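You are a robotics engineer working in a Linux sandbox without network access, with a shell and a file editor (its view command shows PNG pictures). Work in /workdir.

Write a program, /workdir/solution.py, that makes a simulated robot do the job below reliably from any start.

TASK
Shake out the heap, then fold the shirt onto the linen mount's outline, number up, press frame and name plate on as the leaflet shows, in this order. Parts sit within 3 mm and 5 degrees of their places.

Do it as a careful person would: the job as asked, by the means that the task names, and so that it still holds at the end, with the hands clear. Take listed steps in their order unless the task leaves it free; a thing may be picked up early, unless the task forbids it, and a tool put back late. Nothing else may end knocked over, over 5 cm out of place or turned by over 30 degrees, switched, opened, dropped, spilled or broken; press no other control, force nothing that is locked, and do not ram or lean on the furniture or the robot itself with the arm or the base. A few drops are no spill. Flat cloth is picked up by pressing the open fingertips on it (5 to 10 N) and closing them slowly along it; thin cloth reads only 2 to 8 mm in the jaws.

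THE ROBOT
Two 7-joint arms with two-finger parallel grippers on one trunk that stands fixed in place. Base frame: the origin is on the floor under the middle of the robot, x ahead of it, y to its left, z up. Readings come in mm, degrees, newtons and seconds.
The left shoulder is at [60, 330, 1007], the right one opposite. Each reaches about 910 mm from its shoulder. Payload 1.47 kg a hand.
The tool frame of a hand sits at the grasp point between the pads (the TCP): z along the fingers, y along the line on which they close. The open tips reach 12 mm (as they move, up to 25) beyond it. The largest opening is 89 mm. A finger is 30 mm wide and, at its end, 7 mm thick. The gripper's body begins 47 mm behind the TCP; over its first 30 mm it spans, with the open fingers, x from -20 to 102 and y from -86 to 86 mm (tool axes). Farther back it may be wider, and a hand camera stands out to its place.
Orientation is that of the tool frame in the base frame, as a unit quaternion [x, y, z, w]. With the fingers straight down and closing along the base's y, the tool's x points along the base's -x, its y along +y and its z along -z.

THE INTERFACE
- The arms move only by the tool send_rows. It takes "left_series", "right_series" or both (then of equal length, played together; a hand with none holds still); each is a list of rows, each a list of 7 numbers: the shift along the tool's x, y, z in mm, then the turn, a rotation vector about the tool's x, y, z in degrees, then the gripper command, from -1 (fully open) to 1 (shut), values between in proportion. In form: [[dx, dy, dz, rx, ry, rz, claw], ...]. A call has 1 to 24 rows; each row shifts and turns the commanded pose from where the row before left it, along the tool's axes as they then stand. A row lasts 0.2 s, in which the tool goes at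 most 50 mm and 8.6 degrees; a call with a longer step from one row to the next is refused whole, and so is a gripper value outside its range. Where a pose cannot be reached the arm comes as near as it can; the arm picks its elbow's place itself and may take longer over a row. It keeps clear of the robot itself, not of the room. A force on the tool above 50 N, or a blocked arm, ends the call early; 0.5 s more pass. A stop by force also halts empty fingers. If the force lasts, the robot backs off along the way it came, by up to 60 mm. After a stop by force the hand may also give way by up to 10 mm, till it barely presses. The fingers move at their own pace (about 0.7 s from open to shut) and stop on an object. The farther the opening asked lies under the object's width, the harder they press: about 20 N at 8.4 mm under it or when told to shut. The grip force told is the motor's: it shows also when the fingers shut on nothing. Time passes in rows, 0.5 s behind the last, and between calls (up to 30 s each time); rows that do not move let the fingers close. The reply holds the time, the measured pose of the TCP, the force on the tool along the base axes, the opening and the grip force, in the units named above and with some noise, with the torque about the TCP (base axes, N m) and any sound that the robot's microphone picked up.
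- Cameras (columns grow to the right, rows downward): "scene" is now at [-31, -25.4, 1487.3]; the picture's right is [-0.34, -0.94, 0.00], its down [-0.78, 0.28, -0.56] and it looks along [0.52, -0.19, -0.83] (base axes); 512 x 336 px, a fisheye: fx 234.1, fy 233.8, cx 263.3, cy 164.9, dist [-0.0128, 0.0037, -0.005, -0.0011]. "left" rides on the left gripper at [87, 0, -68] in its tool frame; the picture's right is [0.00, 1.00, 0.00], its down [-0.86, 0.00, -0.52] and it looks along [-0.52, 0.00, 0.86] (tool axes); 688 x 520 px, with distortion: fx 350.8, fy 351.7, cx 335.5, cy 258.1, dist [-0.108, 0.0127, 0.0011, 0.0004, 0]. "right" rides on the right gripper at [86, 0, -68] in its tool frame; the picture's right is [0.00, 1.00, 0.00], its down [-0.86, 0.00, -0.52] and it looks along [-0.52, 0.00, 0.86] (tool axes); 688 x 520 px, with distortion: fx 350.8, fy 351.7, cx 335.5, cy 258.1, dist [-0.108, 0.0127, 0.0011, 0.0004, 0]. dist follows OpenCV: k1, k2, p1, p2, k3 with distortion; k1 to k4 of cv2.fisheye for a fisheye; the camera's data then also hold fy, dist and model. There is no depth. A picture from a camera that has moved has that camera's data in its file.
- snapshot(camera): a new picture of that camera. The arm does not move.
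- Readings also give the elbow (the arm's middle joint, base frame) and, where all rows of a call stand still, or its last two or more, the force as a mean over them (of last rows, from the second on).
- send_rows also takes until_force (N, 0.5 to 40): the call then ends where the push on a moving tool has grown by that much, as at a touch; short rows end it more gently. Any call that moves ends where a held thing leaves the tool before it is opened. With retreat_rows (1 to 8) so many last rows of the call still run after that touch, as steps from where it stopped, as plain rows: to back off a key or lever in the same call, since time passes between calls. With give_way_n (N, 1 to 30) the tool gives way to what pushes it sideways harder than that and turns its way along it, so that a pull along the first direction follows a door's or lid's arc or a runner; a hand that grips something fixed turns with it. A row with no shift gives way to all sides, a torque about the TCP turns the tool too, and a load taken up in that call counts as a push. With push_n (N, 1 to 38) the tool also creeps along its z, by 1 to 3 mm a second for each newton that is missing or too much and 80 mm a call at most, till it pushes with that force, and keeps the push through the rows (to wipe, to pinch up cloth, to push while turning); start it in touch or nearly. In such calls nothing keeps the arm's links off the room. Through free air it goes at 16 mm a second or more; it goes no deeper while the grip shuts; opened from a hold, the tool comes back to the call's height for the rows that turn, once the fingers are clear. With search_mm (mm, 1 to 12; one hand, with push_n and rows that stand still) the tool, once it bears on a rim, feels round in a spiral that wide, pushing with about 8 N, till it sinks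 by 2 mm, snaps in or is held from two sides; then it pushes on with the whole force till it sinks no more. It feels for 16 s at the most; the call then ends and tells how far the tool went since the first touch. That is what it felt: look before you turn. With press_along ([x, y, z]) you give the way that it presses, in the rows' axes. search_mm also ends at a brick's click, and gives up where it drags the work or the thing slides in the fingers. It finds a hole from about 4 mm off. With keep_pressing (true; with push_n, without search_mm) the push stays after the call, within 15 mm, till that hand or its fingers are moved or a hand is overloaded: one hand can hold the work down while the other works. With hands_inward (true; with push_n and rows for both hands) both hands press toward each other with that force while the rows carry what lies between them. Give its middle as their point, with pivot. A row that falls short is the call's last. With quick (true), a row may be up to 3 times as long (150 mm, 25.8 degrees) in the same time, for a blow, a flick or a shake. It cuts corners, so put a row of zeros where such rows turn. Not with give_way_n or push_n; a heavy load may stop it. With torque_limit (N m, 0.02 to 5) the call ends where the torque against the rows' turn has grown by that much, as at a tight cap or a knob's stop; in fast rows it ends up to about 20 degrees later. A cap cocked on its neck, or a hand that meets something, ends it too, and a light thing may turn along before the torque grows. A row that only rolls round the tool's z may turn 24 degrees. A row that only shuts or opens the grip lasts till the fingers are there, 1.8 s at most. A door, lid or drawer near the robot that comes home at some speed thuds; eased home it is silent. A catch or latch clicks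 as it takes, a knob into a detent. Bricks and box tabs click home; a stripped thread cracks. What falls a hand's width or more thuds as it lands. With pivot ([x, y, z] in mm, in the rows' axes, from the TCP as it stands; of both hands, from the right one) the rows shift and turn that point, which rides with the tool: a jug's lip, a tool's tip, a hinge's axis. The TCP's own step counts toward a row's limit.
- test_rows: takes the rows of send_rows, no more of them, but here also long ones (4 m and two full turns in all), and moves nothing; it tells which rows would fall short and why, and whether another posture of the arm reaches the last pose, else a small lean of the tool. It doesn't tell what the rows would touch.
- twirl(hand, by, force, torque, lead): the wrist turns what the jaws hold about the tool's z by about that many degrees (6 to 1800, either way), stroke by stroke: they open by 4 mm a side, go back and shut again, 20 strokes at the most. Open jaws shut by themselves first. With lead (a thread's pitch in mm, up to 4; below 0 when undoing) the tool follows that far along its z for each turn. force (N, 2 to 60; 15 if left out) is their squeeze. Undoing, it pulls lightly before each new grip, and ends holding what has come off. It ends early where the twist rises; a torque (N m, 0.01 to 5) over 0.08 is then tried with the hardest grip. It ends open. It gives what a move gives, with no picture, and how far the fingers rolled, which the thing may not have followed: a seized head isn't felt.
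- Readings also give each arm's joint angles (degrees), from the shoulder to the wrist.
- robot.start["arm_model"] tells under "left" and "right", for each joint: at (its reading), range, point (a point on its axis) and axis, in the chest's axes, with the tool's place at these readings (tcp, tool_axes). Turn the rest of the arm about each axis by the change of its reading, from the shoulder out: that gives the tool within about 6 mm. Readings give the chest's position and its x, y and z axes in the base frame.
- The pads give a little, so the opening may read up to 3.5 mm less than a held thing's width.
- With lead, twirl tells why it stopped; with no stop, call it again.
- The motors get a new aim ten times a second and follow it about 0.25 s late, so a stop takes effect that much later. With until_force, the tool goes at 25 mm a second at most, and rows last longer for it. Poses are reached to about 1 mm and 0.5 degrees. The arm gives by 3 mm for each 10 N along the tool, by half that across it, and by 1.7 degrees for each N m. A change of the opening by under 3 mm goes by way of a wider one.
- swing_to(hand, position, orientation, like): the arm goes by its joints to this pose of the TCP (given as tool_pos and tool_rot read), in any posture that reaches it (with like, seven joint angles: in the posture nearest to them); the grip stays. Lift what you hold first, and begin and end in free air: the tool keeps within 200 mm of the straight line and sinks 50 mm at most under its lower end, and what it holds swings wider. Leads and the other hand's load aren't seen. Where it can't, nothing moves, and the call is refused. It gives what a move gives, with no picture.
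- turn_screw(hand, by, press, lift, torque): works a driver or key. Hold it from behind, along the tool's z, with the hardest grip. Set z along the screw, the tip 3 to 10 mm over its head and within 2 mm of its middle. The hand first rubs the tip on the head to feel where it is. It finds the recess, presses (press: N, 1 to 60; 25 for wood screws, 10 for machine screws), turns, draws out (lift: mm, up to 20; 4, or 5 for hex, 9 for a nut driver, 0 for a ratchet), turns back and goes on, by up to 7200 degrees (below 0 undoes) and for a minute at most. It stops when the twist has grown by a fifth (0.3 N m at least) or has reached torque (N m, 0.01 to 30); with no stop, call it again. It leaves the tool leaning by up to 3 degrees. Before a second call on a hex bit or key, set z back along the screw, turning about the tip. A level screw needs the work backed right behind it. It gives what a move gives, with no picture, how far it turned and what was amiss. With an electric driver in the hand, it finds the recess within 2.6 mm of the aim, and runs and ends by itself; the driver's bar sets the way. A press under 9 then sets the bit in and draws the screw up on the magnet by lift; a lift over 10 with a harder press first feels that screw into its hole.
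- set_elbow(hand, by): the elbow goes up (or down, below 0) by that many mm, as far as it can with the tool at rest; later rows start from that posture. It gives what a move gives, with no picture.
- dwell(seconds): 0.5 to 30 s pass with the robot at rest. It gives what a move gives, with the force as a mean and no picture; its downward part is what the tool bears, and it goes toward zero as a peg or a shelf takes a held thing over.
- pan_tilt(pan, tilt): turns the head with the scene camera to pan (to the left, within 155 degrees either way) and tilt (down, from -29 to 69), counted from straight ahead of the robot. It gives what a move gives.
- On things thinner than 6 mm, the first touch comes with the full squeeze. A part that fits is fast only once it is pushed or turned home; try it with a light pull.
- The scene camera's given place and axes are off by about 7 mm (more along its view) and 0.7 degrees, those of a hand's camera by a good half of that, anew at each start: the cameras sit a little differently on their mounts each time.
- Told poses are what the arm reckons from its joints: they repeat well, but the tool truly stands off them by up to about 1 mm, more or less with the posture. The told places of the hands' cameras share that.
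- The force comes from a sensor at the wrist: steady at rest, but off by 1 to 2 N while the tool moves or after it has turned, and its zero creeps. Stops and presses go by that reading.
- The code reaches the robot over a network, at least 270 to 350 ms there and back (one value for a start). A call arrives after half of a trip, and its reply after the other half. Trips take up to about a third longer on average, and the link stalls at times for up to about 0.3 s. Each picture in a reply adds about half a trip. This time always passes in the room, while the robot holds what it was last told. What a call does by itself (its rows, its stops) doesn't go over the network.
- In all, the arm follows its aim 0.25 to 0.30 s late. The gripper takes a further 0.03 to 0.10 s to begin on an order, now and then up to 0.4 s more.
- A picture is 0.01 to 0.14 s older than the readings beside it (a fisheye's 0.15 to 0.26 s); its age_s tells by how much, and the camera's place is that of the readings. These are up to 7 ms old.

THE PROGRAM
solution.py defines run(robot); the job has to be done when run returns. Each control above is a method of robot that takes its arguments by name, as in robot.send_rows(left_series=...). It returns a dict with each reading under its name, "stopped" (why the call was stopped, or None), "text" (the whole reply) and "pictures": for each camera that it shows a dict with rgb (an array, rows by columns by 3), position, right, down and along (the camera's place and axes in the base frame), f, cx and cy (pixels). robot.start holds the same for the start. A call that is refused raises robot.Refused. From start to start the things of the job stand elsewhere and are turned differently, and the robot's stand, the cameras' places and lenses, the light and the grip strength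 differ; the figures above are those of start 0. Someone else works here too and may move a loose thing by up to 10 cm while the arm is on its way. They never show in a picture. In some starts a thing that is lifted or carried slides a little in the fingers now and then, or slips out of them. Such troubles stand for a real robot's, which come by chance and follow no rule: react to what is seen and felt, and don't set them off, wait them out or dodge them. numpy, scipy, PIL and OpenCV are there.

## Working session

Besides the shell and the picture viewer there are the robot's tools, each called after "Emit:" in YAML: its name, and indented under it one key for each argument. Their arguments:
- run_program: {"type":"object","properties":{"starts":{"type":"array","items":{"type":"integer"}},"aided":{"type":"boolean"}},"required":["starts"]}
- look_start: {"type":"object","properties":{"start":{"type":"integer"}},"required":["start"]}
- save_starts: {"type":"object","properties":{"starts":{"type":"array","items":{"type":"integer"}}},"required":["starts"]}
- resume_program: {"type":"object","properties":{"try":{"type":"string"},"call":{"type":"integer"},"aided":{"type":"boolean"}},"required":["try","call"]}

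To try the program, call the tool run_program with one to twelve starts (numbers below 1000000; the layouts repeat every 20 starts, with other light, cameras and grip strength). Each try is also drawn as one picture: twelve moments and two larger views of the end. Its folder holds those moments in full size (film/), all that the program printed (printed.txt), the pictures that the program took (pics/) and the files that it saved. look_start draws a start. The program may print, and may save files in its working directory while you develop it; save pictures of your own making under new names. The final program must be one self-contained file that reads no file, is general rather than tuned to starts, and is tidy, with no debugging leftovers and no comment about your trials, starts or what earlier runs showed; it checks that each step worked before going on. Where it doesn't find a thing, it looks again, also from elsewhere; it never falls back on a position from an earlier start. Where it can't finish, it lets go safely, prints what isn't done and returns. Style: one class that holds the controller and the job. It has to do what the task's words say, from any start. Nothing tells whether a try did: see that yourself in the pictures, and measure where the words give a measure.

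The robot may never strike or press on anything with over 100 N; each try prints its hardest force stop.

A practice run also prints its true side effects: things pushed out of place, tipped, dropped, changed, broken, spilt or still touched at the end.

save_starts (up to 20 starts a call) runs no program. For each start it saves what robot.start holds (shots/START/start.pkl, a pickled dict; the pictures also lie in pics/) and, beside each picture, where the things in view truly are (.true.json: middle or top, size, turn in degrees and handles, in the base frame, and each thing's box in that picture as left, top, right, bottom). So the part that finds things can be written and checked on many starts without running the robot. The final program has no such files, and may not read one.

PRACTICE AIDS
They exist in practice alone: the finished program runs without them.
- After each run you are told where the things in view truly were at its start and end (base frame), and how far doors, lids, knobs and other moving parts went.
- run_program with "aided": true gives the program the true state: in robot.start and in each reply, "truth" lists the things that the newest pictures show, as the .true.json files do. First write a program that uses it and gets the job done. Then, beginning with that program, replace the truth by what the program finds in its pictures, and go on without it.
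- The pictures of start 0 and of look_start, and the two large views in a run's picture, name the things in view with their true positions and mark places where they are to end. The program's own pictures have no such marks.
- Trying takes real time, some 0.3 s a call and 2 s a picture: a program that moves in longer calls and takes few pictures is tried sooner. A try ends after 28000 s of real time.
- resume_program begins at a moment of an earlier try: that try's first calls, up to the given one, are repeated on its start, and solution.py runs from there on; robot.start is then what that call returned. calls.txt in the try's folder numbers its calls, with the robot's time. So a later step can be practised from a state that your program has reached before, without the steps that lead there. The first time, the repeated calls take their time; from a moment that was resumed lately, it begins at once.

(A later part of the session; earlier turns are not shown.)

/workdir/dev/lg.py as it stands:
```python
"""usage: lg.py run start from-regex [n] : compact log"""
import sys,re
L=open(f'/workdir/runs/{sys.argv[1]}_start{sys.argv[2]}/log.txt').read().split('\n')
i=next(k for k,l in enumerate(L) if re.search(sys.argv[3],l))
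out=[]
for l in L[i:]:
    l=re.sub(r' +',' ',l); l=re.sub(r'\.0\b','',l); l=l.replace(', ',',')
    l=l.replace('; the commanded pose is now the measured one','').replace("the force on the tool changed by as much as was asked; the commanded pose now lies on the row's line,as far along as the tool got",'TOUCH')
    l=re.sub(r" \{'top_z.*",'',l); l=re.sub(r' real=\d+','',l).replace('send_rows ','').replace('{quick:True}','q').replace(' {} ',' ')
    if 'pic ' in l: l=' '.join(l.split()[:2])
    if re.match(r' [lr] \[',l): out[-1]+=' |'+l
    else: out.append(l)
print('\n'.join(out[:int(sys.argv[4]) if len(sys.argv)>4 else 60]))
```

```bash
cd /workdir && cat dev/jumps.py; python3 dev/jumps.py 018; python3 dev/seq.py 018 | cut -c1-330
```

```text
import sys,glob,pickle,numpy as np,re
for dr in sorted(sum([glob.glob(f'/workdir/runs/{r}_start*') for r in sys.argv[1:]],[])):
    last={}; handled=set()
    for f in sorted(glob.glob(dr+'/p[0-9]*.pkl')):
        d=pickle.load(open(f,'rb'))
        if 'truth' not in d: continue
        n=f.split('/')[-1][:-4]
        for t in d['truth'] or []:
            k=t['name']; c=np.array(t['centre'][:2])
            if k in last and k not in handled and np.linalg.norm(c-last[k][0])>7: print(dr[14:],k,last[k][1],'->',n,(c-last[k][0]).tolist())
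            last[k]=(c,n)
        if 'shake_out' in n or 'aside' in n or 'p0' not in n[:2] : handled.add('blue team shirt')
        if 'find_frame' in n: handled.add('glazed box frame')
        if 'examine' in n or 'see_plate' in n: handled.add('name plate')
018_start105 linen mount p213_tuck_in_r -> p225_tuck_in_r [1.0, 10.0]
018_start105 mounting pad p213_tuck_in_r -> p225_tuck_in_r [1.0, 9.0]
018_start97 linen mount p264_tuck_in_r -> p276_tuck_in_r [1.0, 10.0]
018_start97 mounting pad p264_tuck_in_r -> p276_tuck_in_r [1.0, 10.0]
96 | U 413 314 452 H+ swap H- lay FLAT@1564 side tuck side tuck hem@2011 mount@2265 frame@2680 plate@2817 END@2904
97 | U 494 ![stretch_and_lay: stopped in row 8 (left hand): the held thing ] | U 545 H+ swap H- lay FLAT@1454 side tuck side tuck hem@1906 mount@2267 | U 449 | U 434 | C H- lay H- lay FLAT@3859 side tuck side tuck hem@4500 mount@4644 frame@4796 ![fit_frame: pretended] frame@4939 plate@5009 END@5072
98 | U 341 365 449 H- lay FLAT@1454 side tuck side tuck hem@1860 mount@2077 | U 305 404 455 | U 374 431 | U 428 H+ swap H- lay FLAT@4404 side tuck side tuck hem@4688 mount@4830 frame@4983 ![fit_frame: the fingers missed the frame's rail] frame@5070 plate@5134 press CAP END@5203
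99 | U 446 | C H+ swap H- lay FLAT@1368 side tuck side tuck hem@1845 mount@2038 | U 299 371 530 | C H+ swap H- lay FLAT@3587 side tuck side tuck hem@4055 mount@4180 frame@4431 ![fit_frame: pretended] frame@4585 ![fit_frame: stopped in row 11 (left hand): the held thing] frame@4642 plate@4723 END@4799
100 | U 362 404 488 | C H- lay FLAT@1578 side tuck side tuck hem@2052 mount@2315 frame@2722 plate@2868 press END@2986
101 | U 416 431 | U 467 | C H+ swap H- lay FLAT@2063 side tuck side tuck hem@2503 mount@2692 frame@3043 ![fit_frame: pretended] frame@3199 plate@3274 (REQ the name plate is not at its place) ![fit_plate: the name plate is not at its place] plate@3360 ![fit_plate: the frame's holes are not seen] plate@3430 ![fit_plate: the frame'
102 | U 392 455 | C H+ swap H- lay FLAT@1627 side tuck side tuck hem@2119 mount@2335 frame@2863 ![fit_frame: the fingers missed the frame's rail] frame@2972 plate@3070 ![fit_plate: stopped in row 8 (right hand): the held thing] plate@3118 shift ![fit_plate: the fingers missed the name plate] plate@3227 shift ![fit_plate: the fin
103 | U 338 386 404 401 521 H- lay FLAT@1591 side tuck side tuck hem@2150 mount@2344 frame@2763 ![fit_frame: pretended] frame@2933 ![fit_frame: stopped in row 10 (left hand): the held thing] frame@3000 plate@3086 END@3179
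105 | U 461 H+ swap H- lay FLAT@1225 side tuck side tuck hem@1705 mount@1873 | U 302 482 | C H+ swap H- lay FLAT@3376 side tuck side tuck hem@3904 mount@4091 frame@4305 ![fit_frame: pretended] frame@4456 plate@4527 press END@4622
106 | U 467 | C H+ swap H- lay FLAT@1404 side tuck side tuck hem@1793 mount@1970 | U 488 H- lay H- lay | U 365 410 377 455 | C H- lay H- lay FLAT@4628 side tuck side tuck hem@4885 mount@5014 frame@5150 CAP END@5196
107 | U 440 | U 461 | C H+ swap H- lay FLAT@1645 side tuck side tuck hem@2285 mount@2503 frame@2779 ![fit_frame: pretended] frame@2943 plate@3022 END@3100
113 | U 476 H+ swap H- lay H- lay FLAT@1336 side tuck side tuck hem@1933 mount@2256 | U 503 | U 407 443 | U 434 H+ swap H- lay H- lay FLAT@4221 side tuck side tuck hem@4593 mount@4691 (REQ the shirt does not lie neatly in the outline) frame@4932 (REQ the shirt does not lie neatly in the outline) ![fit_frame: pretended] frame@506
```

```bash
cd /workdir && python3 dev/lg.py 018 105 "pic p213" 60 | cut -c1-250; python3 dev/lg.py 018 97 "pic p264" 40 | cut -c1-250; python3 dev/lg.py 018 98 "> fit_frame" 70 | cut -c1-260
```

```text
pic p213_tuck_in_r
 < see_shirt = Cloth(A=1036,print=0)
 < tuck_in = Cloth(A=1036,print=0)
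 > fold_side(Cloth(A=1036,print=0),[697.2,-95.8,183.2],1) 
 #214 swing_to 0 {hand:right} t=606.5 | r [400,-478,1120] h-0 l-18 r-0 e[-18.1,-370.3,-49.2] F[-0.5,0.2,0.5] g88.8/0 q[-25,-20,1,112,0,88,66] el[16,-308,1301]
 > pinch({right:[374.5,56.3]},{right:0}) 
 #215 11 q t=609.7 | r [374,56,798] h0 l0 r0 e[-0.8,0.2,0.1] F[0.2,0.3,0] g40.3/0 q[17,24,35,121,-21,40,66] el[202,-255,1257]
 #216 7 {push_n:6} t=617.6 | r [376,54,793] h0 l0 r0 e[1.7,-2,-4.3] F[0.2,-5.9,5.8] g6.4/11 q[18,25,34,121,-22,41,66] el[205,-253,1255]
 > pinch({left:[655.6,39.6]},{left:0}) 
 #217 17 q t=622 | l [657,41,772] h0 l0 r0 e[1.5,1.6,1] F[0.8,0.3,1.3] g40/0 q[18,52,12,73,-12,56,32] el[306,239,1148] | r [375,29,821] h0 l0 r-35 e[-0.6,2,-2.5] F[0,-0.3,0] g4.8/24 q[-32,30,73,146,11,4,22] el[223,-373,1253]
 #218 7 {push_n:6} t=629.9 | l [657,38,767] h0 l0 r0 e[1.4,-1.4,-3.3] F[0,-0.1,6] g3.1/24 q[18,53,12,73,-11,56,32] el[308,238,1144]
 > fold_over({left:[661.5,-66.3],right:[384.5,-123.1]},{left:(0,-10),right:(0,-25)},15,{left:((0.1,18),(0.4,32),(0.8,22)),right:((0.2,35),(0.5,42),(0.8,22))}) 
 > tuck_in([697.2,-95.8,183.2],1) 
 > see_shirt([480,-107.9]) {thickness:7}
 #219 17 q t=634.7 | l [655,-74,910] h-0 l-15 r0 e[-0.1,1.8,-3.8] F[0.8,-0.4,0.9] g31.9/0 q[32,46,8,64,-16,60,44] el[265,193,1174] | r [385,-144,913] h0 l0 r-25 e[0.4,-0.4,0.4] F[-0.1,0.4,-0.1] g32.5/0 q[-106,34,125,151,-6,40,26] el[64,-474,1267]
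 #220 swing_to 0 {hand:left} t=637.4 | l [400,322,1120] h-0 l-15 r0 e[-255.7,397.8,206.3] F[1,-0.6,1.2] g31.9/0 q[1,-26,0,116,0,89,91] el[-20,332,1294]
 #221 2 t=639.5 | l [400,321,1120] h90 l0 r0 e[0,-0,-0.1] F[0.9,-0.6,1.2] g88.8/0 q[2,-26,0,116,0,89,91] el[-19,332,1294]
 #222 swing_to 0 {hand:right} t=643 | r [400,-478,1120] h0 l0 r-25 e[15.3,-334.7,208.2] F[-0.3,0.2,-0.3] g32.5/0 q[-26,-20,2,112,1,88,66] el[15,-307,1300]
 #223 2 t=644.4 | r [400,-479,1120] h-90 l0 r0 e[0.2,-0.4,0.1] F[-0.5,-0.1,-0.2] g88.5/0 q[-26,-19,2,111,0,88,66] el[18,-308,1301]
 #224 swing_to 0 {hand:right} t=647.5 | r [418,-108,1169] h-90 l0 r0 e[18.3,370.7,48.5] F[-0.3,0,-0.1] g88.5/0 q[34,-21,2,110,-10,77,38] el[12,-360,1299]
pic p225_tuck_in_r
 < see_shirt = Cloth(A=656,print=0)
 < tuck_in = Cloth(A=656,print=0)
 > fold_hem(Cloth(A=656,print=0),[697.2,-95.8,183.2]) 
 > pinch_pair([680.9,-42.5],[686.1,-136.7]) {lean:12}
 #226 swing_to 0 {hand:right} t=651.3 | r [400,-478,1120] h-0 l-18 r-0 e[-18.1,-370.1,-48.4] F[-0.4,-0.1,-0.1] g88.5/0 q[-25,-20,2,112,0,88,66] el[15,-307,1300]
 > pinch({left:[680.9,-42.5],right:[686.1,-136.7]},{left:93.2,right:-86.8}) {lean:12}
 #227 10 q t=654.3 | l [680,-36,773] h93 l15 r0 e[-0.3,0.2,-0.9] F[0.8,-0.1,0.5] g40/0 q[21,60,11,62,4,52,117] el[317,222,1111] | r [685,-138,774] h-87 l10 r0 e[-1.6,2.7,0.9] F[-0.5,0.1,0.4] g40/0 q[2,49,16,81,-2,50,101] el[313,-305,1162]
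 #228 7 {push_n:6} t=662.6 | l [681,-38,772] h93 l15 r0 e[0.5,-2.2,-2] F[-0.3,-0.1,5.9] g3.9/25 q[21,60,12,62,4,51,116] el[318,222,1109] | r [687,-140,770] h-87 l10 r0 e[0.4,1.4,-2.3] F[-1.6,0.2,6.1] g8.1/4 q[3,49,16,80,-3,50,101] el[314,-303,1159]
 > fold_over({left:[277.5,-65],right:[282.7,-159.2]},{left:(0,12),right:(0,-12)},24,{left:((0.1,75),(0.4,135),(0.7,128),(0.9,62)),right:((0.1,75),(0.4,135),(0.7,128),(0.9,62))}) 
 > see_packet([371.5,-114],183.2) 
 > see_shirt([371.5,-114],420) {thickness:12}
 #229 24 t=668.5 | l [272,-60,782] h88 l15 r0 e[-0.5,-0.6,-5.3] F[0.6,-0.2,0.4] g31.6/0 q[36,11,24,145,15,13,133] el[132,251,1285] | r [277,-164,786] h-87 l10 r0 e[-0.8,-0.3,-2.5] F[-0.3,0,0.2] g31.9/0 q[12,-18,28,170,40,26,90] el[8,-316,1300]
 #230 4 q t=670.1 | l [268,-59,924] h88 l15 r0 e[0.1,0.5,0.9] F[0,-0.1,0.6] g31.6/0 q[34,-12,25,140,20,39,132] el[38,318,1304] | r [273,-164,924] h-87 l10 r0 e[-0.3,-0.5,0.4] F[0,-0.2,0.2] g31.9/0 q[9,-48,21,162,28,63,98] el[-124,-339,1241]
 #231 swing_to 0 {hand:left} t=673 | l [401,321,1120] h88 l15 r0 e[132.9,380.1,196.9] F[0.9,-0.2,1] g31.6/0 q[1,-26,1,116,0,89,91] el[-19,330,1294]
 #232 2 t=675 | l [399,322,1120] h90 l0 r0 e[-0.9,0.6,0.5] F[0.7,-0.2,0.9] g88.8/0 q[1,-26,1,116,0,90,91] el[-19,330,1294]
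 #233 swing_to 0 {hand:right} t=677.9 | r [400,-478,1120] h-87 l10 r0 e[127.3,-313.5,196.9] F[-0.5,-0.4,-0.1] g31.9/0 q[-25,-20,1,112,0,88,66] el[16,-308,1301]
 #234 2 t=680.1 | r [400,-480,1120] h-90 l0 r0 e[-0.1,-1.2,0.3] F[-0.7,-0.1,0] g88.8/0 q[-25,-20,1,112,0,88,66] el[15,-308,1301]
 #235 swing_to 0 {hand:right} t=683 | r [309,-114,1068] h-90 l0 r0 e[-90.6,365.9,-52] F[0,-0.3,-0.2] g88.8/0 q[67,-41,-12,138,-24,74,63] el[10,-475,1262]
pic p236_see_packet_r
 < see_shirt = Cloth(A=340,print=0)
 < see_packet = (Cloth(A=340,print=0),[472.7,-100.8,184.4],222.8,156)
 > check_mount() 
 > locate((mount's pad,(312,272),<lambda>,10,0.1),18,([378.6,149.3,-0.2],[378.6,269.3,-0.2],[378.6,29.3,-0.2]),left) 
 #237 swing_to 0 {hand:right} t=686.5 | r [400,-479,1120] h-0 l-18 r-0 e[90.8,-364.8,51.7] F[-0.1,-0.3,-0.1] g88.5/0 q[-25,-20,1,112,0,88,66] el[15,-308,1300]
 #238 swing_to 0 {hand:left} t=688.9 | l [316,149,1067] h90 l0 r0 e[-82.9,-173.2,-53.7] F[1,-0.1,0.9] g88.8/0 q[63,-46,-13,141,-25,74,58] el[-8,491,1248]
pic p239_check_mount_l
 < locate = ([378.7,157.8,-0.2],19.1)
 > lay_on_mount([472.7,-100.8,184.4],222.8,156) 
 > pinch_pair([454.8,-51],[462.6,-152.7]) {lean:12}
 #240 swing_to 0 {hand:left} t=694.5 | l [400,321,1120] h-0 l-18 r-0 e[83.5,172.6,53.3] F[0.9,0,1.2] g88.8/0 q[0,-26,1,116,0,89,91] el[-20,330,1294]
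 > pinch({left:[454.8,-51],right:[462.6,-152.7]},{left:94.4,right:-85.6}) {lean:12}
 #241 9 q t=697.2 | l [453,-48,774] h94 l10 r0 e[-1.1,-0.8,1.3] F[0,-0.6,4.2] g40/0 q[21,29,21,118,-6,28,138] el[225,246,1240] | r [462,-157,774] h-86 l10 r0 e[-1,0.3,0.8] F[-0.8,0.3,5.1] g40.3/0 q[-5,15,25,138,7,26,98] el[183,-318,1278]
 #242 7 {push_n:6} t=700.7 | l [453,-48,775] h94 l10 r0 e[-1.1,-0.9,2.2] F[0,-1.6,5.6] g8.1/23 q[21,28,21,118,-6,28,139] el[224,246,1241] | r [462,-157,775] h-86 l10 r0 e[-0.4,-0.1,2.2] F[-2,0.2,6.6] g7.6/24 q[-5,15,25,138,8,26,98] el[183,-319,1278]
 #243 24 t=706.8 | l [514,214,1032] h90 l10 r0 e[0.4,1.3,-2.5] F[1,-1.3,0.2] g6.7/20 q[7,-4,3,111,10,71,97] el[94,323,1303] | r [514,101,1031] h-90 l10 r0 e[0.6,-1.1,-3] F[0,1.1,-0.2] g7.3/22 q[12,30,42,75,-13,74,141] el[230,-259,1241]
 #244 1 t=708 | l [514,213,1034] h90 l10 r0 e[0.2,-0.1,-0.4] F[0.7,-0.6,0.3] g6.7/20 q[7,-4,3,111,11,72,96] el[94,323,1303] | r [513,102,1034] h-90 l10 r0 e[-0.2,0.2,-0.1] F[0,0.2,-0.7] g7.3/23 q[12,30,42,74,-13,75,141] el[230,-258,1240]
 > tidy_shirt() 
 > see_packet([378.7,157.8],-0.2) 
 > see_shirt([378.7,157.8],420) {thickness:12}
 #245 22 q t=713.6 | l [287,213,938] h90 l10 r-5 e[-0.8,0,0.2] F[0.8,-0.2,0.6] g31.6/0 q[12,-43,5,158,16,68,99] el[-99,359,1257] | r [288,100,936] h-90 l15 r5 e[1.1,-0.7,-1.6] F[-0.3,0.1,0.1] g31.9/0 q[-13,-4,70,127,23,46,132] el[68,-281,1301]
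pic p264_tuck_in_r
 < see_shirt = Cloth(A=1039,print=0)
 < tuck_in = Cloth(A=1039,print=0)
 > fold_side(Cloth(A=1039,print=0),[694.8,6.7,182.6],1) 
 #265 swing_to 0 {hand:right} t=757.4 | r [401,-453,1120] h-0 l-18 r-0 e[-14.9,-449.4,-48.6] F[0,-0.1,-0.4] g88.8/0 q[-21,-22,1,113,0,88,70] el[6,-308,1299]
 > pinch({right:[373.9,157.9]},{right:0}) 
 #266 12 q t=760.8 | r [371,157,796] h0 l0 r0 e[-2.6,-1,-1.4] F[-0.3,0.3,-0.6] g39.6/0 q[28,38,35,100,-27,50,74] el[237,-203,1210]
 #267 7 {push_n:6} t=764.3 | r [376,155,792] h0 l0 r0 e[2.2,-3,-5.2] F[-1,-7.2,5.7] g6.5/13 q[28,39,34,100,-28,50,75] el[237,-201,1208]
 > pinch({left:[654.6,141.2]},{left:0}) 
 #268 17 q t=769.4 | l [654,143,768] h0 l0 r0 e[-0.9,1.8,-2.1] F[0.9,-0.8,0.4] g40.4/0 q[10,44,9,88,-9,50,23] el[295,279,1182] | r [372,131,822] h0 l0 r-35 e[-2.1,1.8,-1.9] F[0,-0.2,0.2] g4.8/22 q[-6,35,55,132,-17,3,54] el[257,-307,1229]
 #269 7 {push_n:6} t=773.1 | l [656,139,767] h0 l0 r0 e[1.6,-2.3,-3.3] F[-0.5,-1.6,6.4] g4.3/22 q[10,44,10,88,-9,48,22] el[296,279,1181]
 > fold_over({left:[659.3,38],right:[381.7,-13]},{left:(0,-10),right:(0,-25)},15,{left:((0.1,18),(0.4,32),(0.8,22)),right:((0.2,35),(0.5,42),(0.8,22))}) 
 > tuck_in([694.8,6.7,182.6],1) 
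 > see_shirt([477.5,-3.1]) {thickness:7}
 #270 17 q t=777.5 | l [656,25,908] h-0 l-5 r-10 e[-1.3,1.4,-5.5] F[-0.1,-0.5,-0.1] g31.9/0 q[28,46,5,60,-15,76,36] el[276,209,1173] | r [382,-34,912] h0 l0 r-25 e[0,-0.4,-0.6] F[-0.2,0.2,0.4] g31.6/0 q[-72,32,108,144,-19,32,49] el[150,-450,1264]
 #271 swing_to 0 {hand:left} t=779.9 | l [399,346,1120] h-0 l-5 r-10 e[-258.2,322.4,206.3] F[0,0,0.1] g31.9/0 q[-3,-26,0,117,0,89,87] el[-20,325,1294]
 #272 2 t=781.2 | l [401,346,1120] h90 l0 r0 e[0.8,-0.4,0.3] F[-0.2,-0.5,0.1] g88.8/0 q[-3,-26,0,116,0,89,87] el[-18,325,1294]
 #273 swing_to 0 {hand:right} t=784.5 | r [400,-453,1120] h0 l0 r-25 e[17.4,-419.8,208] F[0,0.1,-0.3] g31.6/0 q[-22,-22,1,113,1,88,69] el[4,-307,1298]
 #274 2 t=785.7 | r [400,-454,1120] h-90 l0 r0 e[0.4,-0.4,0] F[0,0.2,-0.1] g88.8/0 q[-22,-21,1,113,0,89,69] el[8,-308,1299]
 #275 swing_to 0 {hand:right} t=788 | r [415,-2,1168] h-90 l0 r0 e[14.4,452.1,48.5] F[-0.4,0.7,-0.5] g88.8/0 q[38,-8,10,96,-12,79,49] el[65,-315,1304]
pic p276_tuck_in_r
 < see_shirt = Cloth(A=675,print=0)
 < tuck_in = Cloth(A=675,print=0)
 > fold_hem(Cloth(A=675,print=0),[694.8,6.7,182.6]) 
 > pinch_pair([675.8,60],[680.1,-34.4]) {lean:12}
 #277 swing_to 0 {hand:right} t=791.6 | r [400,-454,1120] h0 l-18 r0 e[-14.6,-451.7,-48.2] F[0,0.1,0] g88.8/0 q[-22,-22,1,113,0,88,69] el[6,-307,1299]
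 > pinch({left:[675.8,60],right:[680.1,-34.4]},{left:92.6,right:-87.4}) {lean:12}
 #278 11 q t=795.4 | l [673,64,772] h93 l10 r0 e[-2.8,-0.7,-1] F[0.1,-0.7,0.7] g39.6/0 q[13,50,11,78,2,49,112] el[308,261,1156] | r [680,-39,772] h-87 l10 r0 e[-0.4,-0.7,-1.2] F[-0.1,0.4,1.5] g40/0 q[11,55,18,71,-6,53,112] el[320,-262,1135]
 #279 7 {push_n:6} t=803.7 | l [676,62,771] h93 l10 r0 e[0.4,-1.8,-2.1] F[-1.9,-0.4,6.2] g6/12 q[13,51,11,77,2,49,111] el[311,260,1152] | r [680,-37,771] h-87 l10 r0 e[0.2,1.7,-1.5] F[-1.9,0.3,6.3] g4/22 q[12,55,17,70,-6,53,112] el[321,-261,1132]
 > fold_over({left:[288.9,42.4],right:[293.2,-51.9]},{left:(0,12),right:(0,-12)},24,{left:((0.1,75),(0.4,135),(0.7,128),(0.9,62)),right:((0.1,75),(0.4,135),(0.7,128),(0.9,62))}) 
 > see_packet([368.9,-8.1],182.6) 
 > see_shirt([368.9,-8.1],420) {thickness:12}
 #280 24 t=809.5 | l [283,47,783] h92 l10 r0 e[-0.3,0.5,-5.4] F[-0.4,-0.3,0.1] g32.4/0 q[26,-1,26,157,21,17,125] el[87,291,1301] | r [289,-57,784] h-88 l10 r0 e[0.3,-1,-3.9] F[-0.1,0.4,0.6] g31.6/0 q[17,-2,33,158,26,19,114] el[82,-293,1302]
 #281 4 q t=811.1 | l [278,46,924] h92 l10 r0 e[-0.5,-0.2,0.7] F[0,-0.8,0.2] g32.4/0 q[26,-27,23,150,22,49,126] el[-28,350,1291] | r [282,-57,923] h-88 l10 r0 e[-1.1,0,0.1] F[-0.2,0.1,0.1] g31.6/0 q[16,-29,30,150,27,52,115] el[-45,-334,1286]
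 #282 swing_to 0 {hand:left} t=813 | l [400,346,1120] h92 l10 r0 e[121.7,300.2,197.2] F[-0.3,-0.8,0.2] g32.4/0 q[-4,-26,0,117,0,89,87] el[-20,325,1294]
 #283 2 t=814.2 | l [400,346,1120] h90 l0 r0 e[-0.2,-0.5,0.3] F[0.3,-0.1,0.4] g88.8/0 q[-4,-25,1,116,0,90,87] el[-17,325,1295]
 #284 swing_to 0 {hand:right} t=817 | r [400,-453,1120] h-88 l10 r0 e[116.9,-396.4,196.6] F[-0.2,0.5,0] g31.6/0 q[-21,-21,1,113,0,89,70] el[6,-308,1299]
 #285 2 t=819 | r [400,-455,1120] h-90 l0 r0 e[-0.1,-0.9,0.4] F[0.1,0.5,-0.2] g88.8/0 q[-21,-22,1,113,0,88,70] el[6,-308,1299]
 #286 swing_to 0 {hand:right} t=821.7 | r [307,-8,1069] h-90 l0 r0 e[-93.1,446.4,-51.6] F[-0.4,0.9,-0.3] g88.8/0 q[64,-22,-3,126,-18,69,67] el[35,-387,1298]
pic p287_see_packet_r
 > fit_frame() 
 > find_frame() 
 > locate((frame,(291,251),<lambda>,16,0.1),83,([409.8,-457.3,2.7],(400,-451.6),(400,-626.6),(400,-276.6),(400,-101.6),(400,73.4),(400,248.4))) 
 #280 swing_to 0 {hand:left} t=826.2 | l [401,355,1120] h-0 l-18 r-0 e[83.2,106.6,52.1] F[0.1,-0.1,-0.3] g88.9/0 q[-5,-25,1,116,0,89,86] el[-17,322,1294]
 #281 swing_to 0 {hand:right} t=829.2 | r [348,-457,1131] h-90 l0 r0 e[-51.9,-12.5,11.1] F[-0.2,-0.9,-1.5] g88.9/0 q[-29,-44,-1,132,9,77,-31] el[-85,-250,1254]
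pic p282_find_frame_r
 true glazed box frame [409,-459,787] 3 0 [751,823]
 true name plate [235,-468,757] 3 0 [751,763]
 true linen mount [380,249,759] 0 0 [752,767]
 true box frame board [378,-460,748] 3 0 [740,757]
 < locate = ([409.7,-457.4,2.6],83.5)
 > draw_frame() 
 > grip_rails({right:(0,116.5)}) 
 #283 swing_to 0 {hand:right} t=834.8 | r [400,-445,1121] h0 l-18 r0 e[51.5,11.6,-10.5] F[0,-0.6,0.5] g88.9/0 q[-22,-22,2,113,1,89,70] el[4,-305,1298]
 #284 swing_to 0 {hand:right} t=837.4 | r [404,-341,967] h-90 l0 r0 e[4,104.3,-153.4] F[-0.7,-0.2,-1] g88.9/0 q[-1,-24,-1,141,0,64,-4] el[-13,-330,1295]
 #285 2 t=838.7 | r [405,-341,966] h3 l0 r0 e[0.4,-0.2,-0.5] F[-0.3,-0.3,-0.9] g44.5/0 q[-1,-24,-1,140,0,64,-4] el[-12,-330,1296]
 #286 5 t=840.5 | r [404,-341,859] h3 l0 r0 e[-0.2,-0,0.4] F[-0.8,0.1,-1] g44.5/0 q[-1,-14,-2,151,0,43,-5] el[38,-331,1304]
 #287 16 {until_force:3} t=843.4 | r [404,-341,835] h3 l0 r0 e[-0.2,0.1,21.8] F[-0.3,0.1,0.3] g44.5/0 q[-1,-11,-1,153,0,38,-5] el[57,-331,1305]
 TEXT stopped in row 10 (right hand): TOUCH
 #288 1 t=844.6 | r [404,-341,835] h3 l0 r0 e[-0.2,0.1,-0.5] F[0.3,0.1,0] g44.5/0 q[-1,-11,-1,153,0,38,-4] el[57,-331,1305]
 #289 6 t=847.1 | r [405,-341,836] h3 l0 r0 e[0.5,0.1,1.2] F[-0.9,-0.5,3.1] g17.9/27 q[-1,-11,-1,153,0,38,-4] el[57,-331,1305]
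 < grip_rails = {right:835.3}
 #290 24 t=852.9 | r [392,-24,841] h3 l0 r0 e[2,0.1,-0.4] F[-0.3,-0.3,-3.5] g18.5/27 q[20,8,23,131,-5,42,44] el[136,-281,1291]
 #291 2 t=854.1 | r [391,5,841] h3 l0 r0 e[2.3,0.4,-0.5] F[0.2,-0.5,-3.6] g18.5/26 q[22,11,24,127,-6,43,48] el[149,-271,1285]
 #292 9 {until_force:5} t=856.4 | r [391,5,828] h3 l0 r0 e[2.2,-0.2,11.2] F[-0.3,1.2,-1.6] g17.9/27 q[22,13,23,127,-8,42,49] el[157,-267,1281]
 TEXT stopped in row 7 (right hand): TOUCH
 > open_up({right:(0,116.5)}) 
 > find_frame() 
 > locate((frame,(291,251),<lambda>,16,0.1),72,([394.1,-111.6,2.6],(400,-101.6),(400,-276.6),(400,73.4),(400,-451.6),(400,248.4),(400,-626.6))) 
 #293 8 t=859.3 | r [392,3,970] h3 l-0 r0 e[0.8,-1.2,-0.4] F[-0.2,0,-0.1] g44.7/0 q[21,0,24,117,0,63,43] el[97,-293,1300]
 #294 swing_to 0 {hand:right} t=862 | r [401,-444,1120] h3 l-0 r0 e[9.5,-448.8,150.2] F[0.3,0,1.7] g44.7/0 q[-21,-22,2,113,1,89,71] el[4,-307,1298]
 #295 2 t=864 | r [399,-446,1120] h-90 l0 r0 e[-0.7,-1,0.1] F[0.4,-0.2,1.7] g88.4/0 q[-21,-22,2,114,0,88,71] el[3,-306,1298]
 #296 swing_to 0 {hand:left} t=866.5 | l [332,-112,1121] h90 l0 r-0 e[-68.7,-467,0.3] F[0.4,-0.7,-0.5] g88.9/0 q[56,2,10,93,-17,78,68] el[87,275,1298]
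pic p297_find_frame_l
 true glazed box frame [395,-113,776] 2 0 [740,812]
 true name plate [235,-468,757] 3 0 [751,763]
 true box frame board [378,-460,748] 3 0 [740,757]
 < locate = ([394.6,-113.9,2.5],75)
 > check_mount() 
 > locate((mount's pad,(312,272),<lambda>,10,0.1),18,([379,248.4,0.1],[379,368.4,0.1],[379,128.4,0.1]),left) 
 #298 swing_to 0 {hand:left} t=870.3 | l [317,249,1066] h-0 l-18 r-0 e[-14.8,361.1,-55.3] F[0.2,-1,-0.9] g88.9/0 q[33,-58,-6,148,-14,74,31] el[-122,454,1208]
pic p299_check_mount_l
 true glazed box frame [395,-113,776] 2 0 [740,812]
 true name plate [235,-468,757] 3 0 [751,763]
 true linen mount [380,249,759] 0 0 [752,767]
 true box frame board [378,-460,748] 3 0 [740,757]
 < locate = ([379.2,247.8,0.1],19)
 > carry_frame() 
 > grip_rails({left:[-60,116.5],right:[60,-116.5]}) 
 #300 swing_to 0 {hand:left} t=875.5 | l [400,356,1120] h0 l-18 r0 e[82.7,106.4,54.1] F[-0.1,-0.6,-0.1] g88.9/0 q[-5,-26,0,116,0,89,86] el[-19,323,1294]
 #301 swing_to 0 {hand:left} t=877.8 | l [329,0,958] h90 l0 r-0 e[-70.6,-355.7,-161.5] F[0.6,-0.6,-0.8] g88.9/0 q[49,-7,2,127,0,61,53] el[68,318,1304]
 #302 2 t=879.2 | l [330,0,959] h3 l0 r0 e[-0,-0.2,0.8] F[0.3,-0.6,-0.9] g45.2/0 q[49,-8,2,127,0,61,53] el[67,320,1304]
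 #303 swing_to 0 {hand:right} t=881.4 | r [459,-227,958] h-90 l0 r0 e[60,218.7,-161.9] F[-0.4,-0.1,0.4] g88.4/0 q[12,-10,2,130,0,61,12] el[59,-328,1305]
 #304 2 t=882.7 | r [460,-228,959] h3 l0 r0 e[0.2,0.2,0.6] F[0.1,0.2,-0.2] g45.2/0 q[12,-10,2,129,0,61,12] el[59,-328,1305]
 #305 5 t=884.5 | l [330,0,850] h3 l0 r0 e[0.9,0.6,-0.6] F[0.3,-0.7,-0.8] g45.2/0 q[48,2,2,136,0,42,53] el[100,281,1298] | r [459,-228,850] h3 l0 r0 e[-0.6,-0.3,-0.3] F[-0.1,0.1,0.4] g45.2/0 q[12,-1,2,139,0,42,11] el[108,-318,1300]
 #306 16 {until_force:3} t=886.9 | l [330,0,835] h3 l0 r0 e[0.8,0.4,30.9] F[0,0.4,1] g45.2/0 q[48,4,3,136,0,40,54] el[106,275,1296]
 TEXT stopped in row 7 (left hand): TOUCH
 #307 1 t=887.9 | l [329,0,835] h3 l0 r0 e[-0.3,0.1,-0.6] F[0.3,-0.1,0] g45.2/0 q[48,4,3,136,0,40,54] el[106,275,1296]
 #308 16 {until_force:3} t=890.3 | r [459,-228,835] h3 l0 r0 e[-0.9,-0.2,30.7] F[-0.6,0,0.8] g45.2/0 q[12,1,2,140,0,39,11] el[118,-316,1299]
 TEXT stopped in row 8 (right hand): TOUCH
 #309 1 t=891.4 | r [460,-228,835] h3 l0 r0 e[0.4,-0.1,-0.5] F[0.2,-0.1,0.1] g45.2/0 q[12,2,2,139,0,39,12] el[119,-315,1298]
 #310 6 t=893.9 | l [330,0,836] h3 l0 r0 e[0.4,-0.4,-0.2] F[0.2,-0.1,-0.1] g0/22 q[48,4,3,136,0,40,54] el[106,275,1296] | r [459,-228,836] h3 l0 r0 e[-0.6,-0.3,0.2] F[0.3,0,-0.1] g0/22 q[12,1,2,140,0,39,11] el[117,-316,1299]
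 ! grip_rails: the fingers missed the frame's rail
 ! carry_frame: the fingers missed the frame's rail
 ! fit_frame: the fingers missed the frame's rail
 > set_down() 
 > open_up((left,right)) 
 #311 7 t=897 | l [330,-1,970] h3 l-0 r0 e[-0.4,-0.5,-0.1] F[0.1,0.2,-0.3] g44.7/0 q[47,-8,4,126,1,63,53] el[64,321,1304] | r [459,-228,970] h3 l-0 r-0 e[-0.2,0.4,-0.1] F[-0.2,0.1,-0.2] g44.5/0 q[12,-11,2,128,1,62,11] el[54,-329,1305]
 #312 swing_to 0 {hand:left} t=899.8 | l [400,354,1119] h3 l-0 r0 e[69.9,354.7,149.4] F[-0.2,0.5,0.5] g44.7/0 q[-5,-26,1,116,0,89,86] el[-19,323,1294]
 #313 2 t=901.9 | l [400,356,1120] h90 l0 r0 e[-0.3,0.7,0.4] F[-0.1,0.3,0.3] g88.4/0 q[-5,-25,0,116,0,89,85] el[-18,323,1294]
```

```bash
cd /workdir && python3 dev/lg.py 018 98 "#313 " 16 | cut -c1-200;  python3 dev/lg.py 018 102 "> fit_frame" 130 | grep -v "swing_to" | cut -c1-220
```

```text
 #313 2 t=901.9 | l [400,356,1120] h90 l0 r0 e[-0.3,0.7,0.4] F[-0.1,0.3,0.3] g88.4/0 q[-5,-25,0,116,0,89,85] el[-18,323,1294]
 #314 swing_to 0 {hand:right} t=904.3 | r [400,-445,1120] h3 l-0 r-0 e[-59.5,-217.2,150.3] F[0.6,-0.5,1.1] g44.5/0 q[-21,-22,2,114,1,89,71] el[3,-306,1298]
 #315 2 t=905.6 | r [401,-445,1120] h-90 l0 r0 e[0.9,-0.1,-0.1] F[0.5,-0.2,1.5] g88.9/0 q[-21,-22,2,113,1,89,70] el[5,-307,1299]
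 > fit_frame() 
 > find_frame() 
 > locate((frame,(291,251),<lambda>,16,0.1),75,([394.6,-113.9,2.5],(400,-101.6),(400,-276.6),(400,73.4),(400,-451.6),(400,248.4),(400,-626.6))) 
 #316 swing_to 0 {hand:left} t=908.7 | l [333,-113,1124] h90 l0 r0 e[-66.6,-468.9,3.2] F[0.1,-0.3,0] g88.4/0 q[55,2,10,93,-17,78,68] el[87,274,1298]
pic p317_find_frame_l
 true glazed box frame [342,-137,776] 3 0 [740,812]
 true name plate [235,-468,757] 3 0 [751,763]
 true box frame board [378,-460,748] 3 0 [740,757]
 #318 swing_to 0 {hand:left} t=912.1 | l [281,-138,1123] h-0 l-18 r-0 e[-52.4,-24.5,-0.2] F[0.1,-0.3,0] g88.4/0 q[77,3,-5,91,-17,81,74] el[79,267,1297]
pic p319_find_frame_l
 true glazed box frame [342,-137,776] 3 0 [740,812]
 true name plate [235,-468,757] 3 0 [751,763]
 true box frame board [378,-460,748] 3 0 [740,757]
 > fit_frame() 
 > find_frame() 
 > locate((frame,(291,251),<lambda>,16,0.1),83,([423.8,-459.2,-1.9],(400,-449.3),(400,-624.3),(400,-274.3),(400,-99.3),(400,75.7),(400,250.7))) 
pic p165_find_frame_r
 true glazed box frame [424,-459,787] -2 0 [751,823]
 true name plate [250,-451,757] -2 0 [751,763]
 true linen mount [380,249,759] 0 0 [752,767]
 true box frame board [392,-457,748] -2 0 [740,757]
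 < locate = ([424.1,-459.7,-1.9],83.4)
 > draw_frame() 
 > grip_rails({right:(0,116.5)}) 
 #168 2 t=459.4 | r [428,-344,968] h-2 l0 r0 e[0.1,-0.2,0.8] F[0.3,-0.6,0.2] g44.5/0 q[24,-22,-23,137,-9,63,8] el[10,-374,1297]
 #169 5 t=461.4 | r [427,-344,858] h-2 l0 r0 e[-0.5,-0.3,-0.5] F[0.2,-0.5,0.7] g44.5/0 q[24,-10,-26,147,-7,43,5] el[63,-353,1304]
 #170 16 {until_force:3} t=464.4 | r [428,-344,835] h-2 l0 r0 e[-0,-0.2,22.1] F[-0.6,0.1,0.7] g44.5/0 q[24,-7,-26,148,-5,38,4] el[80,-346,1304]
 TEXT stopped in row 10 (right hand): TOUCH
 #171 1 t=465.5 | r [428,-344,835] h-2 l0 r0 e[0.2,-0.4,-0.3] F[0,0.6,0.1] g44.5/0 q[24,-7,-26,148,-5,38,3] el[80,-347,1304]
 #172 6 t=468.1 | r [428,-343,837] h-2 l0 r0 e[-0.1,-0.1,1.3] F[-0.4,-0.3,2.8] g17.9/27 q[24,-8,-26,148,-6,38,4] el[77,-348,1304]
 < grip_rails = {right:835.5}
 #173 24 t=473.9 | r [435,-22,841] h-2 l0 r0 e[-3.4,0.5,-0.3] F[-0.3,-0.6,-3.4] g17.9/27 q[42,13,-3,123,1,44,40] el[148,-254,1281]
 #174 2 t=475.2 | r [435,8,841] h-2 l0 r0 e[-4.1,0.4,-0.5] F[-0.4,-1.2,-3] g17.9/28 q[44,16,-2,119,1,45,42] el[156,-241,1274]
 #175 9 {until_force:5} t=477.4 | r [435,7,831] h-2 l0 r0 e[-4.3,0,14.3] F[-0.3,0.6,-2.5] g17.9/28 q[44,17,-2,119,1,44,42] el[160,-237,1272]
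 TEXT stopped in row 6 (right hand): TOUCH
 > open_up({right:(0,116.5)}) 
 > find_frame() 
 > locate((frame,(291,251),<lambda>,16,0.1),72,([435.6,-109.3,-1.9],(400,-99.3),(400,-274.3),(400,75.7),(400,-449.3),(400,250.7),(400,-624.3))) 
 #176 7 t=480.1 | r [435,6,970] h-1 l0 r0 e[-0.4,-0.7,0.1] F[0.2,0.6,-0.6] g44.9/0 q[43,6,-1,109,0,65,43] el[123,-273,1292]
 #178 2 t=484 | r [400,-447,1120] h-90 l0 r0 e[0.5,-0.1,-0.1] F[0.2,0.4,-0.1] g88.8/0 q[-21,-22,2,114,1,88,70] el[3,-306,1298]
pic p180_find_frame_l
 true glazed box frame [433,-109,776] -1 0 [740,812]
 true name plate [250,-451,757] -2 0 [751,763]
 true box frame board [393,-457,748] -2 0 [740,757]
 < locate = ([433.4,-107.6,-0.9],73.4)
 > check_mount() 
 > locate((mount's pad,(312,272),<lambda>,10,0.1),18,([380,250.7,0.1],[380,370.7,0.1],[380,130.7,0.1]),left) 
pic p182_check_mount_l
 true glazed box frame [433,-109,776] -1 0 [740,812]
 true name plate [250,-451,757] -2 0 [751,763]
 true linen mount [380,249,759] 0 0 [752,767]
 true box frame board [393,-457,748] -2 0 [740,757]
 < locate = ([379.7,250.5,0.1],18.1)
 > carry_frame() 
 > grip_rails({left:[-60,116.5],right:[60,-116.5]}) 
 #185 2 t=499.7 | l [376,11,957] h-1 l0 r0 e[0.6,0.8,0.3] F[0.1,-1,0] g45.2/0 q[41,-4,4,123,1,61,44] el[84,305,1303]
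 #187 2 t=503.3 | r [491,-225,957] h-1 l0 r0 e[-0.7,-0.5,0.5] F[0.3,0.2,0] g45.2/0 q[9,-4,4,124,0,60,14] el[88,-321,1303]
 #188 5 t=505.3 | l [375,10,849] h-1 l0 r0 e[-0.4,0.3,0] F[-0.1,-0.5,-0.2] g45.2/0 q[41,6,5,131,0,44,45] el[120,272,1293] | r [492,-224,849] h-1 l0 r0 e[0.7,0.5,0.3] F[0.4,0.2,0] g45.2/0 q[9,5,4,132,0,43,15] el[137,-313,
 #189 16 {until_force:3} t=508.2 | l [375,10,828] h-1 l0 r0 e[0.1,-0.3,24.7] F[0.5,0.4,0.7] g45.2/0 q[41,9,5,132,-1,40,45] el[130,264,1289]
 TEXT stopped in row 10 (left hand): TOUCH
 #190 1 t=509.3 | l [375,10,828] h-1 l0 r0 e[0,0.5,-0.6] F[0.2,-0.2,-0.1] g45.2/0 q[41,8,5,132,-1,39,45] el[129,265,1289]
 #191 16 {until_force:3} t=512.2 | r [492,-224,828] h-1 l0 r0 e[0.2,0.7,25] F[0.3,-0.6,0.5] g45.2/0 q[9,8,4,133,0,40,15] el[150,-311,1290]
 TEXT stopped in row 9 (right hand): TOUCH
 #192 1 t=513.3 | r [492,-225,828] h-1 l0 r0 e[0,-0.3,-0.3] F[0.4,-0.7,0.3] g45.2/0 q[9,8,4,133,0,39,15] el[149,-312,1290]
 #193 6 t=516.6 | l [375,10,828] h-1 l0 r0 e[0.2,0.2,-0.2] F[0.1,0.4,-0.4] g0/22 q[41,8,5,132,-1,40,45] el[129,265,1289] | r [492,-225,829] h-1 l0 r0 e[-0.2,0,0.6] F[0,-0.3,0.1] g0/21 q[9,7,4,133,-2,39,16] el[148,-311,12
 ! grip_rails: the fingers missed the frame's rail
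 ! carry_frame: the fingers missed the frame's rail
 ! fit_frame: the fingers missed the frame's rail
 > set_down() 
 > open_up((left,right)) 
 #194 8 t=519.7 | l [376,10,970] h-1 l-0 r-0 e[0.2,0,-0.3] F[0.5,-0.2,-0.5] g45.2/0 q[40,-4,5,121,0,63,44] el[81,306,1303] | r [491,-225,969] h-0 l-0 r0 e[-0.1,0.1,-0.7] F[0.2,-0.5,-0.3] g44.9/0 q[9,-5,5,122,0,63,14] el[
 #196 2 t=524.6 | l [399,354,1120] h90 l0 r0 e[-1.3,0.5,0.4] F[1,-0.5,0] g88.8/0 q[-4,-26,0,116,0,89,86] el[-20,323,1294]
 #198 2 t=528.2 | r [400,-446,1120] h-90 l0 r0 e[0.4,0.8,-0.3] F[0.2,-0.8,0.3] g88.8/0 q[-21,-22,2,114,0,88,71] el[4,-306,1298]
 > fit_frame() 
 > find_frame() 
 > locate((frame,(291,251),<lambda>,16,0.1),73.4,([433.4,-107.6,-0.9],(400,-99.3),(400,-274.3),(400,75.7),(400,-449.3),(400,250.7),(400,-624.3))) 
pic p200_find_frame_l
 true glazed box frame [479,-149,776] 1 0 [740,812]
 true name plate [250,-451,757] -2 0 [751,763]
 true box frame board [393,-457,748] -2 0 [740,757]
pic p202_find_frame_l
 true glazed box frame [479,-149,776] 1 0 [740,812]
 true name plate [250,-451,757] -2 0 [751,763]
 true box frame board [393,-457,748] -2 0 [740,757]
 < locate = ([479.3,-147.4,1],73.4)
 > check_mount() 
 > locate((mount's pad,(312,272),<lambda>,10,0.1),18,([380,250.7,0.1],[380,370.7,0.1],[380,130.7,0.1]),left) 
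pic p204_check_mount_l
 true glazed box frame [479,-149,776] 1 0 [740,812]
 true name plate [250,-451,757] -2 0 [751,763]
 true linen mount [380,249,759] 0 0 [752,767]
 true box frame board [393,-457,748] -2 0 [740,757]
 < locate = ([379.7,250.2,0.1],18.4)
 > carry_frame() 
 > grip_rails({left:[-60,116.5],right:[60,-116.5]}) 
 #207 2 t=548.8 | l [418,-33,956] h1 l0 r0 e[0.3,-0.9,-0.8] F[0.5,0,0.2] g44.9/0 q[43,8,3,109,0,63,46] el[127,265,1290]
 #209 2 t=553.1 | r [541,-263,957] h1 l0 r0 e[-0.1,0.1,-0.3] F[-0.1,-0.6,0.4] g44.9/0 q[-3,4,11,114,-1,62,8] el[131,-324,1296]
 #210 5 t=555 | l [417,-32,849] h1 l0 r0 e[-0.8,-0.2,-0.3] F[1,0,0.1] g44.9/0 q[43,16,3,118,-1,46,47] el[154,240,1275] | r [542,-263,849] h1 l0 r0 e[0.6,-0.1,-0.1] F[0.6,-0.3,-0.3] g44.9/0 q[-2,12,11,123,-3,45,9] el[174,
 #211 16 {until_force:3} t=558 | l [417,-33,824] h1 l0 r0 e[-0.2,-1.1,20.9] F[-0.6,-0.1,0.7] g44.9/0 q[43,18,3,119,-1,43,47] el[163,232,1268]
 TEXT stopped in row 11 (left hand): TOUCH
 #212 1 t=559.1 | l [418,-31,824] h1 l0 r0 e[0.1,0.8,-0.2] F[-0.2,0.2,0.2] g44.9/0 q[43,18,3,119,-2,43,48] el[162,232,1269]
 #213 16 {until_force:3} t=562.2 | r [541,-263,824] h1 l0 r0 e[0.1,-0.1,21.1] F[-0.3,-0.6,0.8] g44.9/0 q[-2,15,10,124,-4,41,10] el[186,-325,1276]
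 TEXT stopped in row 11 (right hand): TOUCH
 #214 1 t=563.3 | r [541,-263,824] h1 l0 r0 e[0.1,-0,-0.4] F[-0.3,-0.5,0.6] g44.9/0 q[-2,15,10,124,-4,41,10] el[186,-325,1276]
 #215 6 t=566.1 | l [418,-32,826] h1 l0 r0 e[0.1,0.1,1.4] F[-0.3,0.2,3.2] g17.9/27 q[42,18,3,118,-1,44,47] el[163,232,1268] | r [542,-265,826] h1 l0 r0 e[0.8,-2.4,1.3] F[0.2,-3.1,1.5] g17.9/28 q[-2,15,10,124,-4,42,10] el
 < grip_rails = {left:824.3,right:824.5}
 #216 22 t=571.5 | l [317,368,903] h0 l0 r0 e[-2.5,0.5,-4.9] F[-1.2,2.7,-2.5] g17.9/28 q[15,-43,-23,161,-18,61,7] el[-92,391,1256] | r [439,134,905] h0 l0 r0 e[-1.5,-0.3,-3.1] F[0.2,-3.3,-1.8] g17.9/27 q[32,30,23,89,-13,
 > seat_frame({left:[-60,116.5],right:[60,-116.5]},{left:846,right:846}) 
 #217 4 t=573.3 | l [318,368,862] h0 l0 r0 e[-1.9,1,-4.5] F[-1.5,2.8,-2.3] g17.9/28 q[14,-37,-25,165,-19,51,7] el[-69,386,1270] | r [439,134,863] h0 l0 r0 e[-1.2,-0.2,-2.8] F[1.2,-3.5,-2.2] g17.9/28 q[33,33,22,92,-14,59,
 #218 11 {until_force:6} t=575.4 | l [320,366,856] h0 l0 r0 e[0.3,-0.6,12.2] F[-0.8,1.4,-3.2] g17.9/28 q[14,-36,-25,166,-19,49,7] el[-64,385,1272] | r [441,132,857] h0 l0 r0 e[0.3,-2.2,12.9] F[0.7,-1.8,-1.8] g17.9/28 q[3
 TEXT stopped in row 7 (right hand): TOUCH
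 #219 3 {push_n:4} t=577 | l [322,367,849] h0 l0 r0 e[1.9,0.2,-7] F[-0.6,5.4,-1.5] g17.9/28 q[14,-34,-26,166,-19,47,6] el[-57,384,1275] | r [441,133,855] h0 l0 r0 e[1.1,-1.7,-2.1] F[-1.2,-7.8,5.3] g17.9/28 q[33,33,22,93,
 #220 3 {push_n:4} t=578.6 | l [321,367,846] h0 l0 r0 e[-1.2,-0,-3.2] F[-7.8,4.3,7.3] g17.9/28 q[15,-33,-26,166,-19,46,6] el[-52,383,1277] | r [441,133,852] h0 l0 r0 e[-1.7,-1.7,-3.2] F[-4,-10.7,3.5] g17.9/27 q[33,34,22,
 TEXT heard: snap
 > open_up((left,right)) 
 > find_frame() 
 > locate((frame,(291,251),<lambda>,16,0.1),92,([380,250.7,0.1],(400,250.7),(400,75.7),(400,-99.3),(400,-274.3),(400,-449.3),(400,-624.3))) 
 #221 7 t=581.3 | l [321,366,967] h0 l0 r0 e[0.3,-1,-3.2] F[-0.3,0.1,-0.2] g44.9/0 q[15,-46,-19,152,-14,72,6] el[-104,391,1248] | r [442,135,968] h0 l0 r0 e[0.6,2.8,-1.9] F[-0.2,0,-0.6] g44.9/0 q[33,28,23,82,-11,73,57] e
 #223 2 t=586.4 | r [400,-448,1120] h-90 l0 r0 e[-0.3,-1.1,0] F[0.2,0.3,-0.2] g88.8/0 q[-21,-22,1,113,1,88,70] el[4,-307,1298]
 #225 2 t=589.3 | l [318,251,1141] h0 l-18 r0 e[0.1,-0.1,0.3] F[0.2,-0.4,0.5] g88.8/0 q[21,-53,1,134,-6,82,22] el[-128,402,1226]
pic p226_find_frame_l
 true glazed box frame [381,250,796] 0 0 [760,832]
 true name plate [250,-451,757] -2 0 [751,763]
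```

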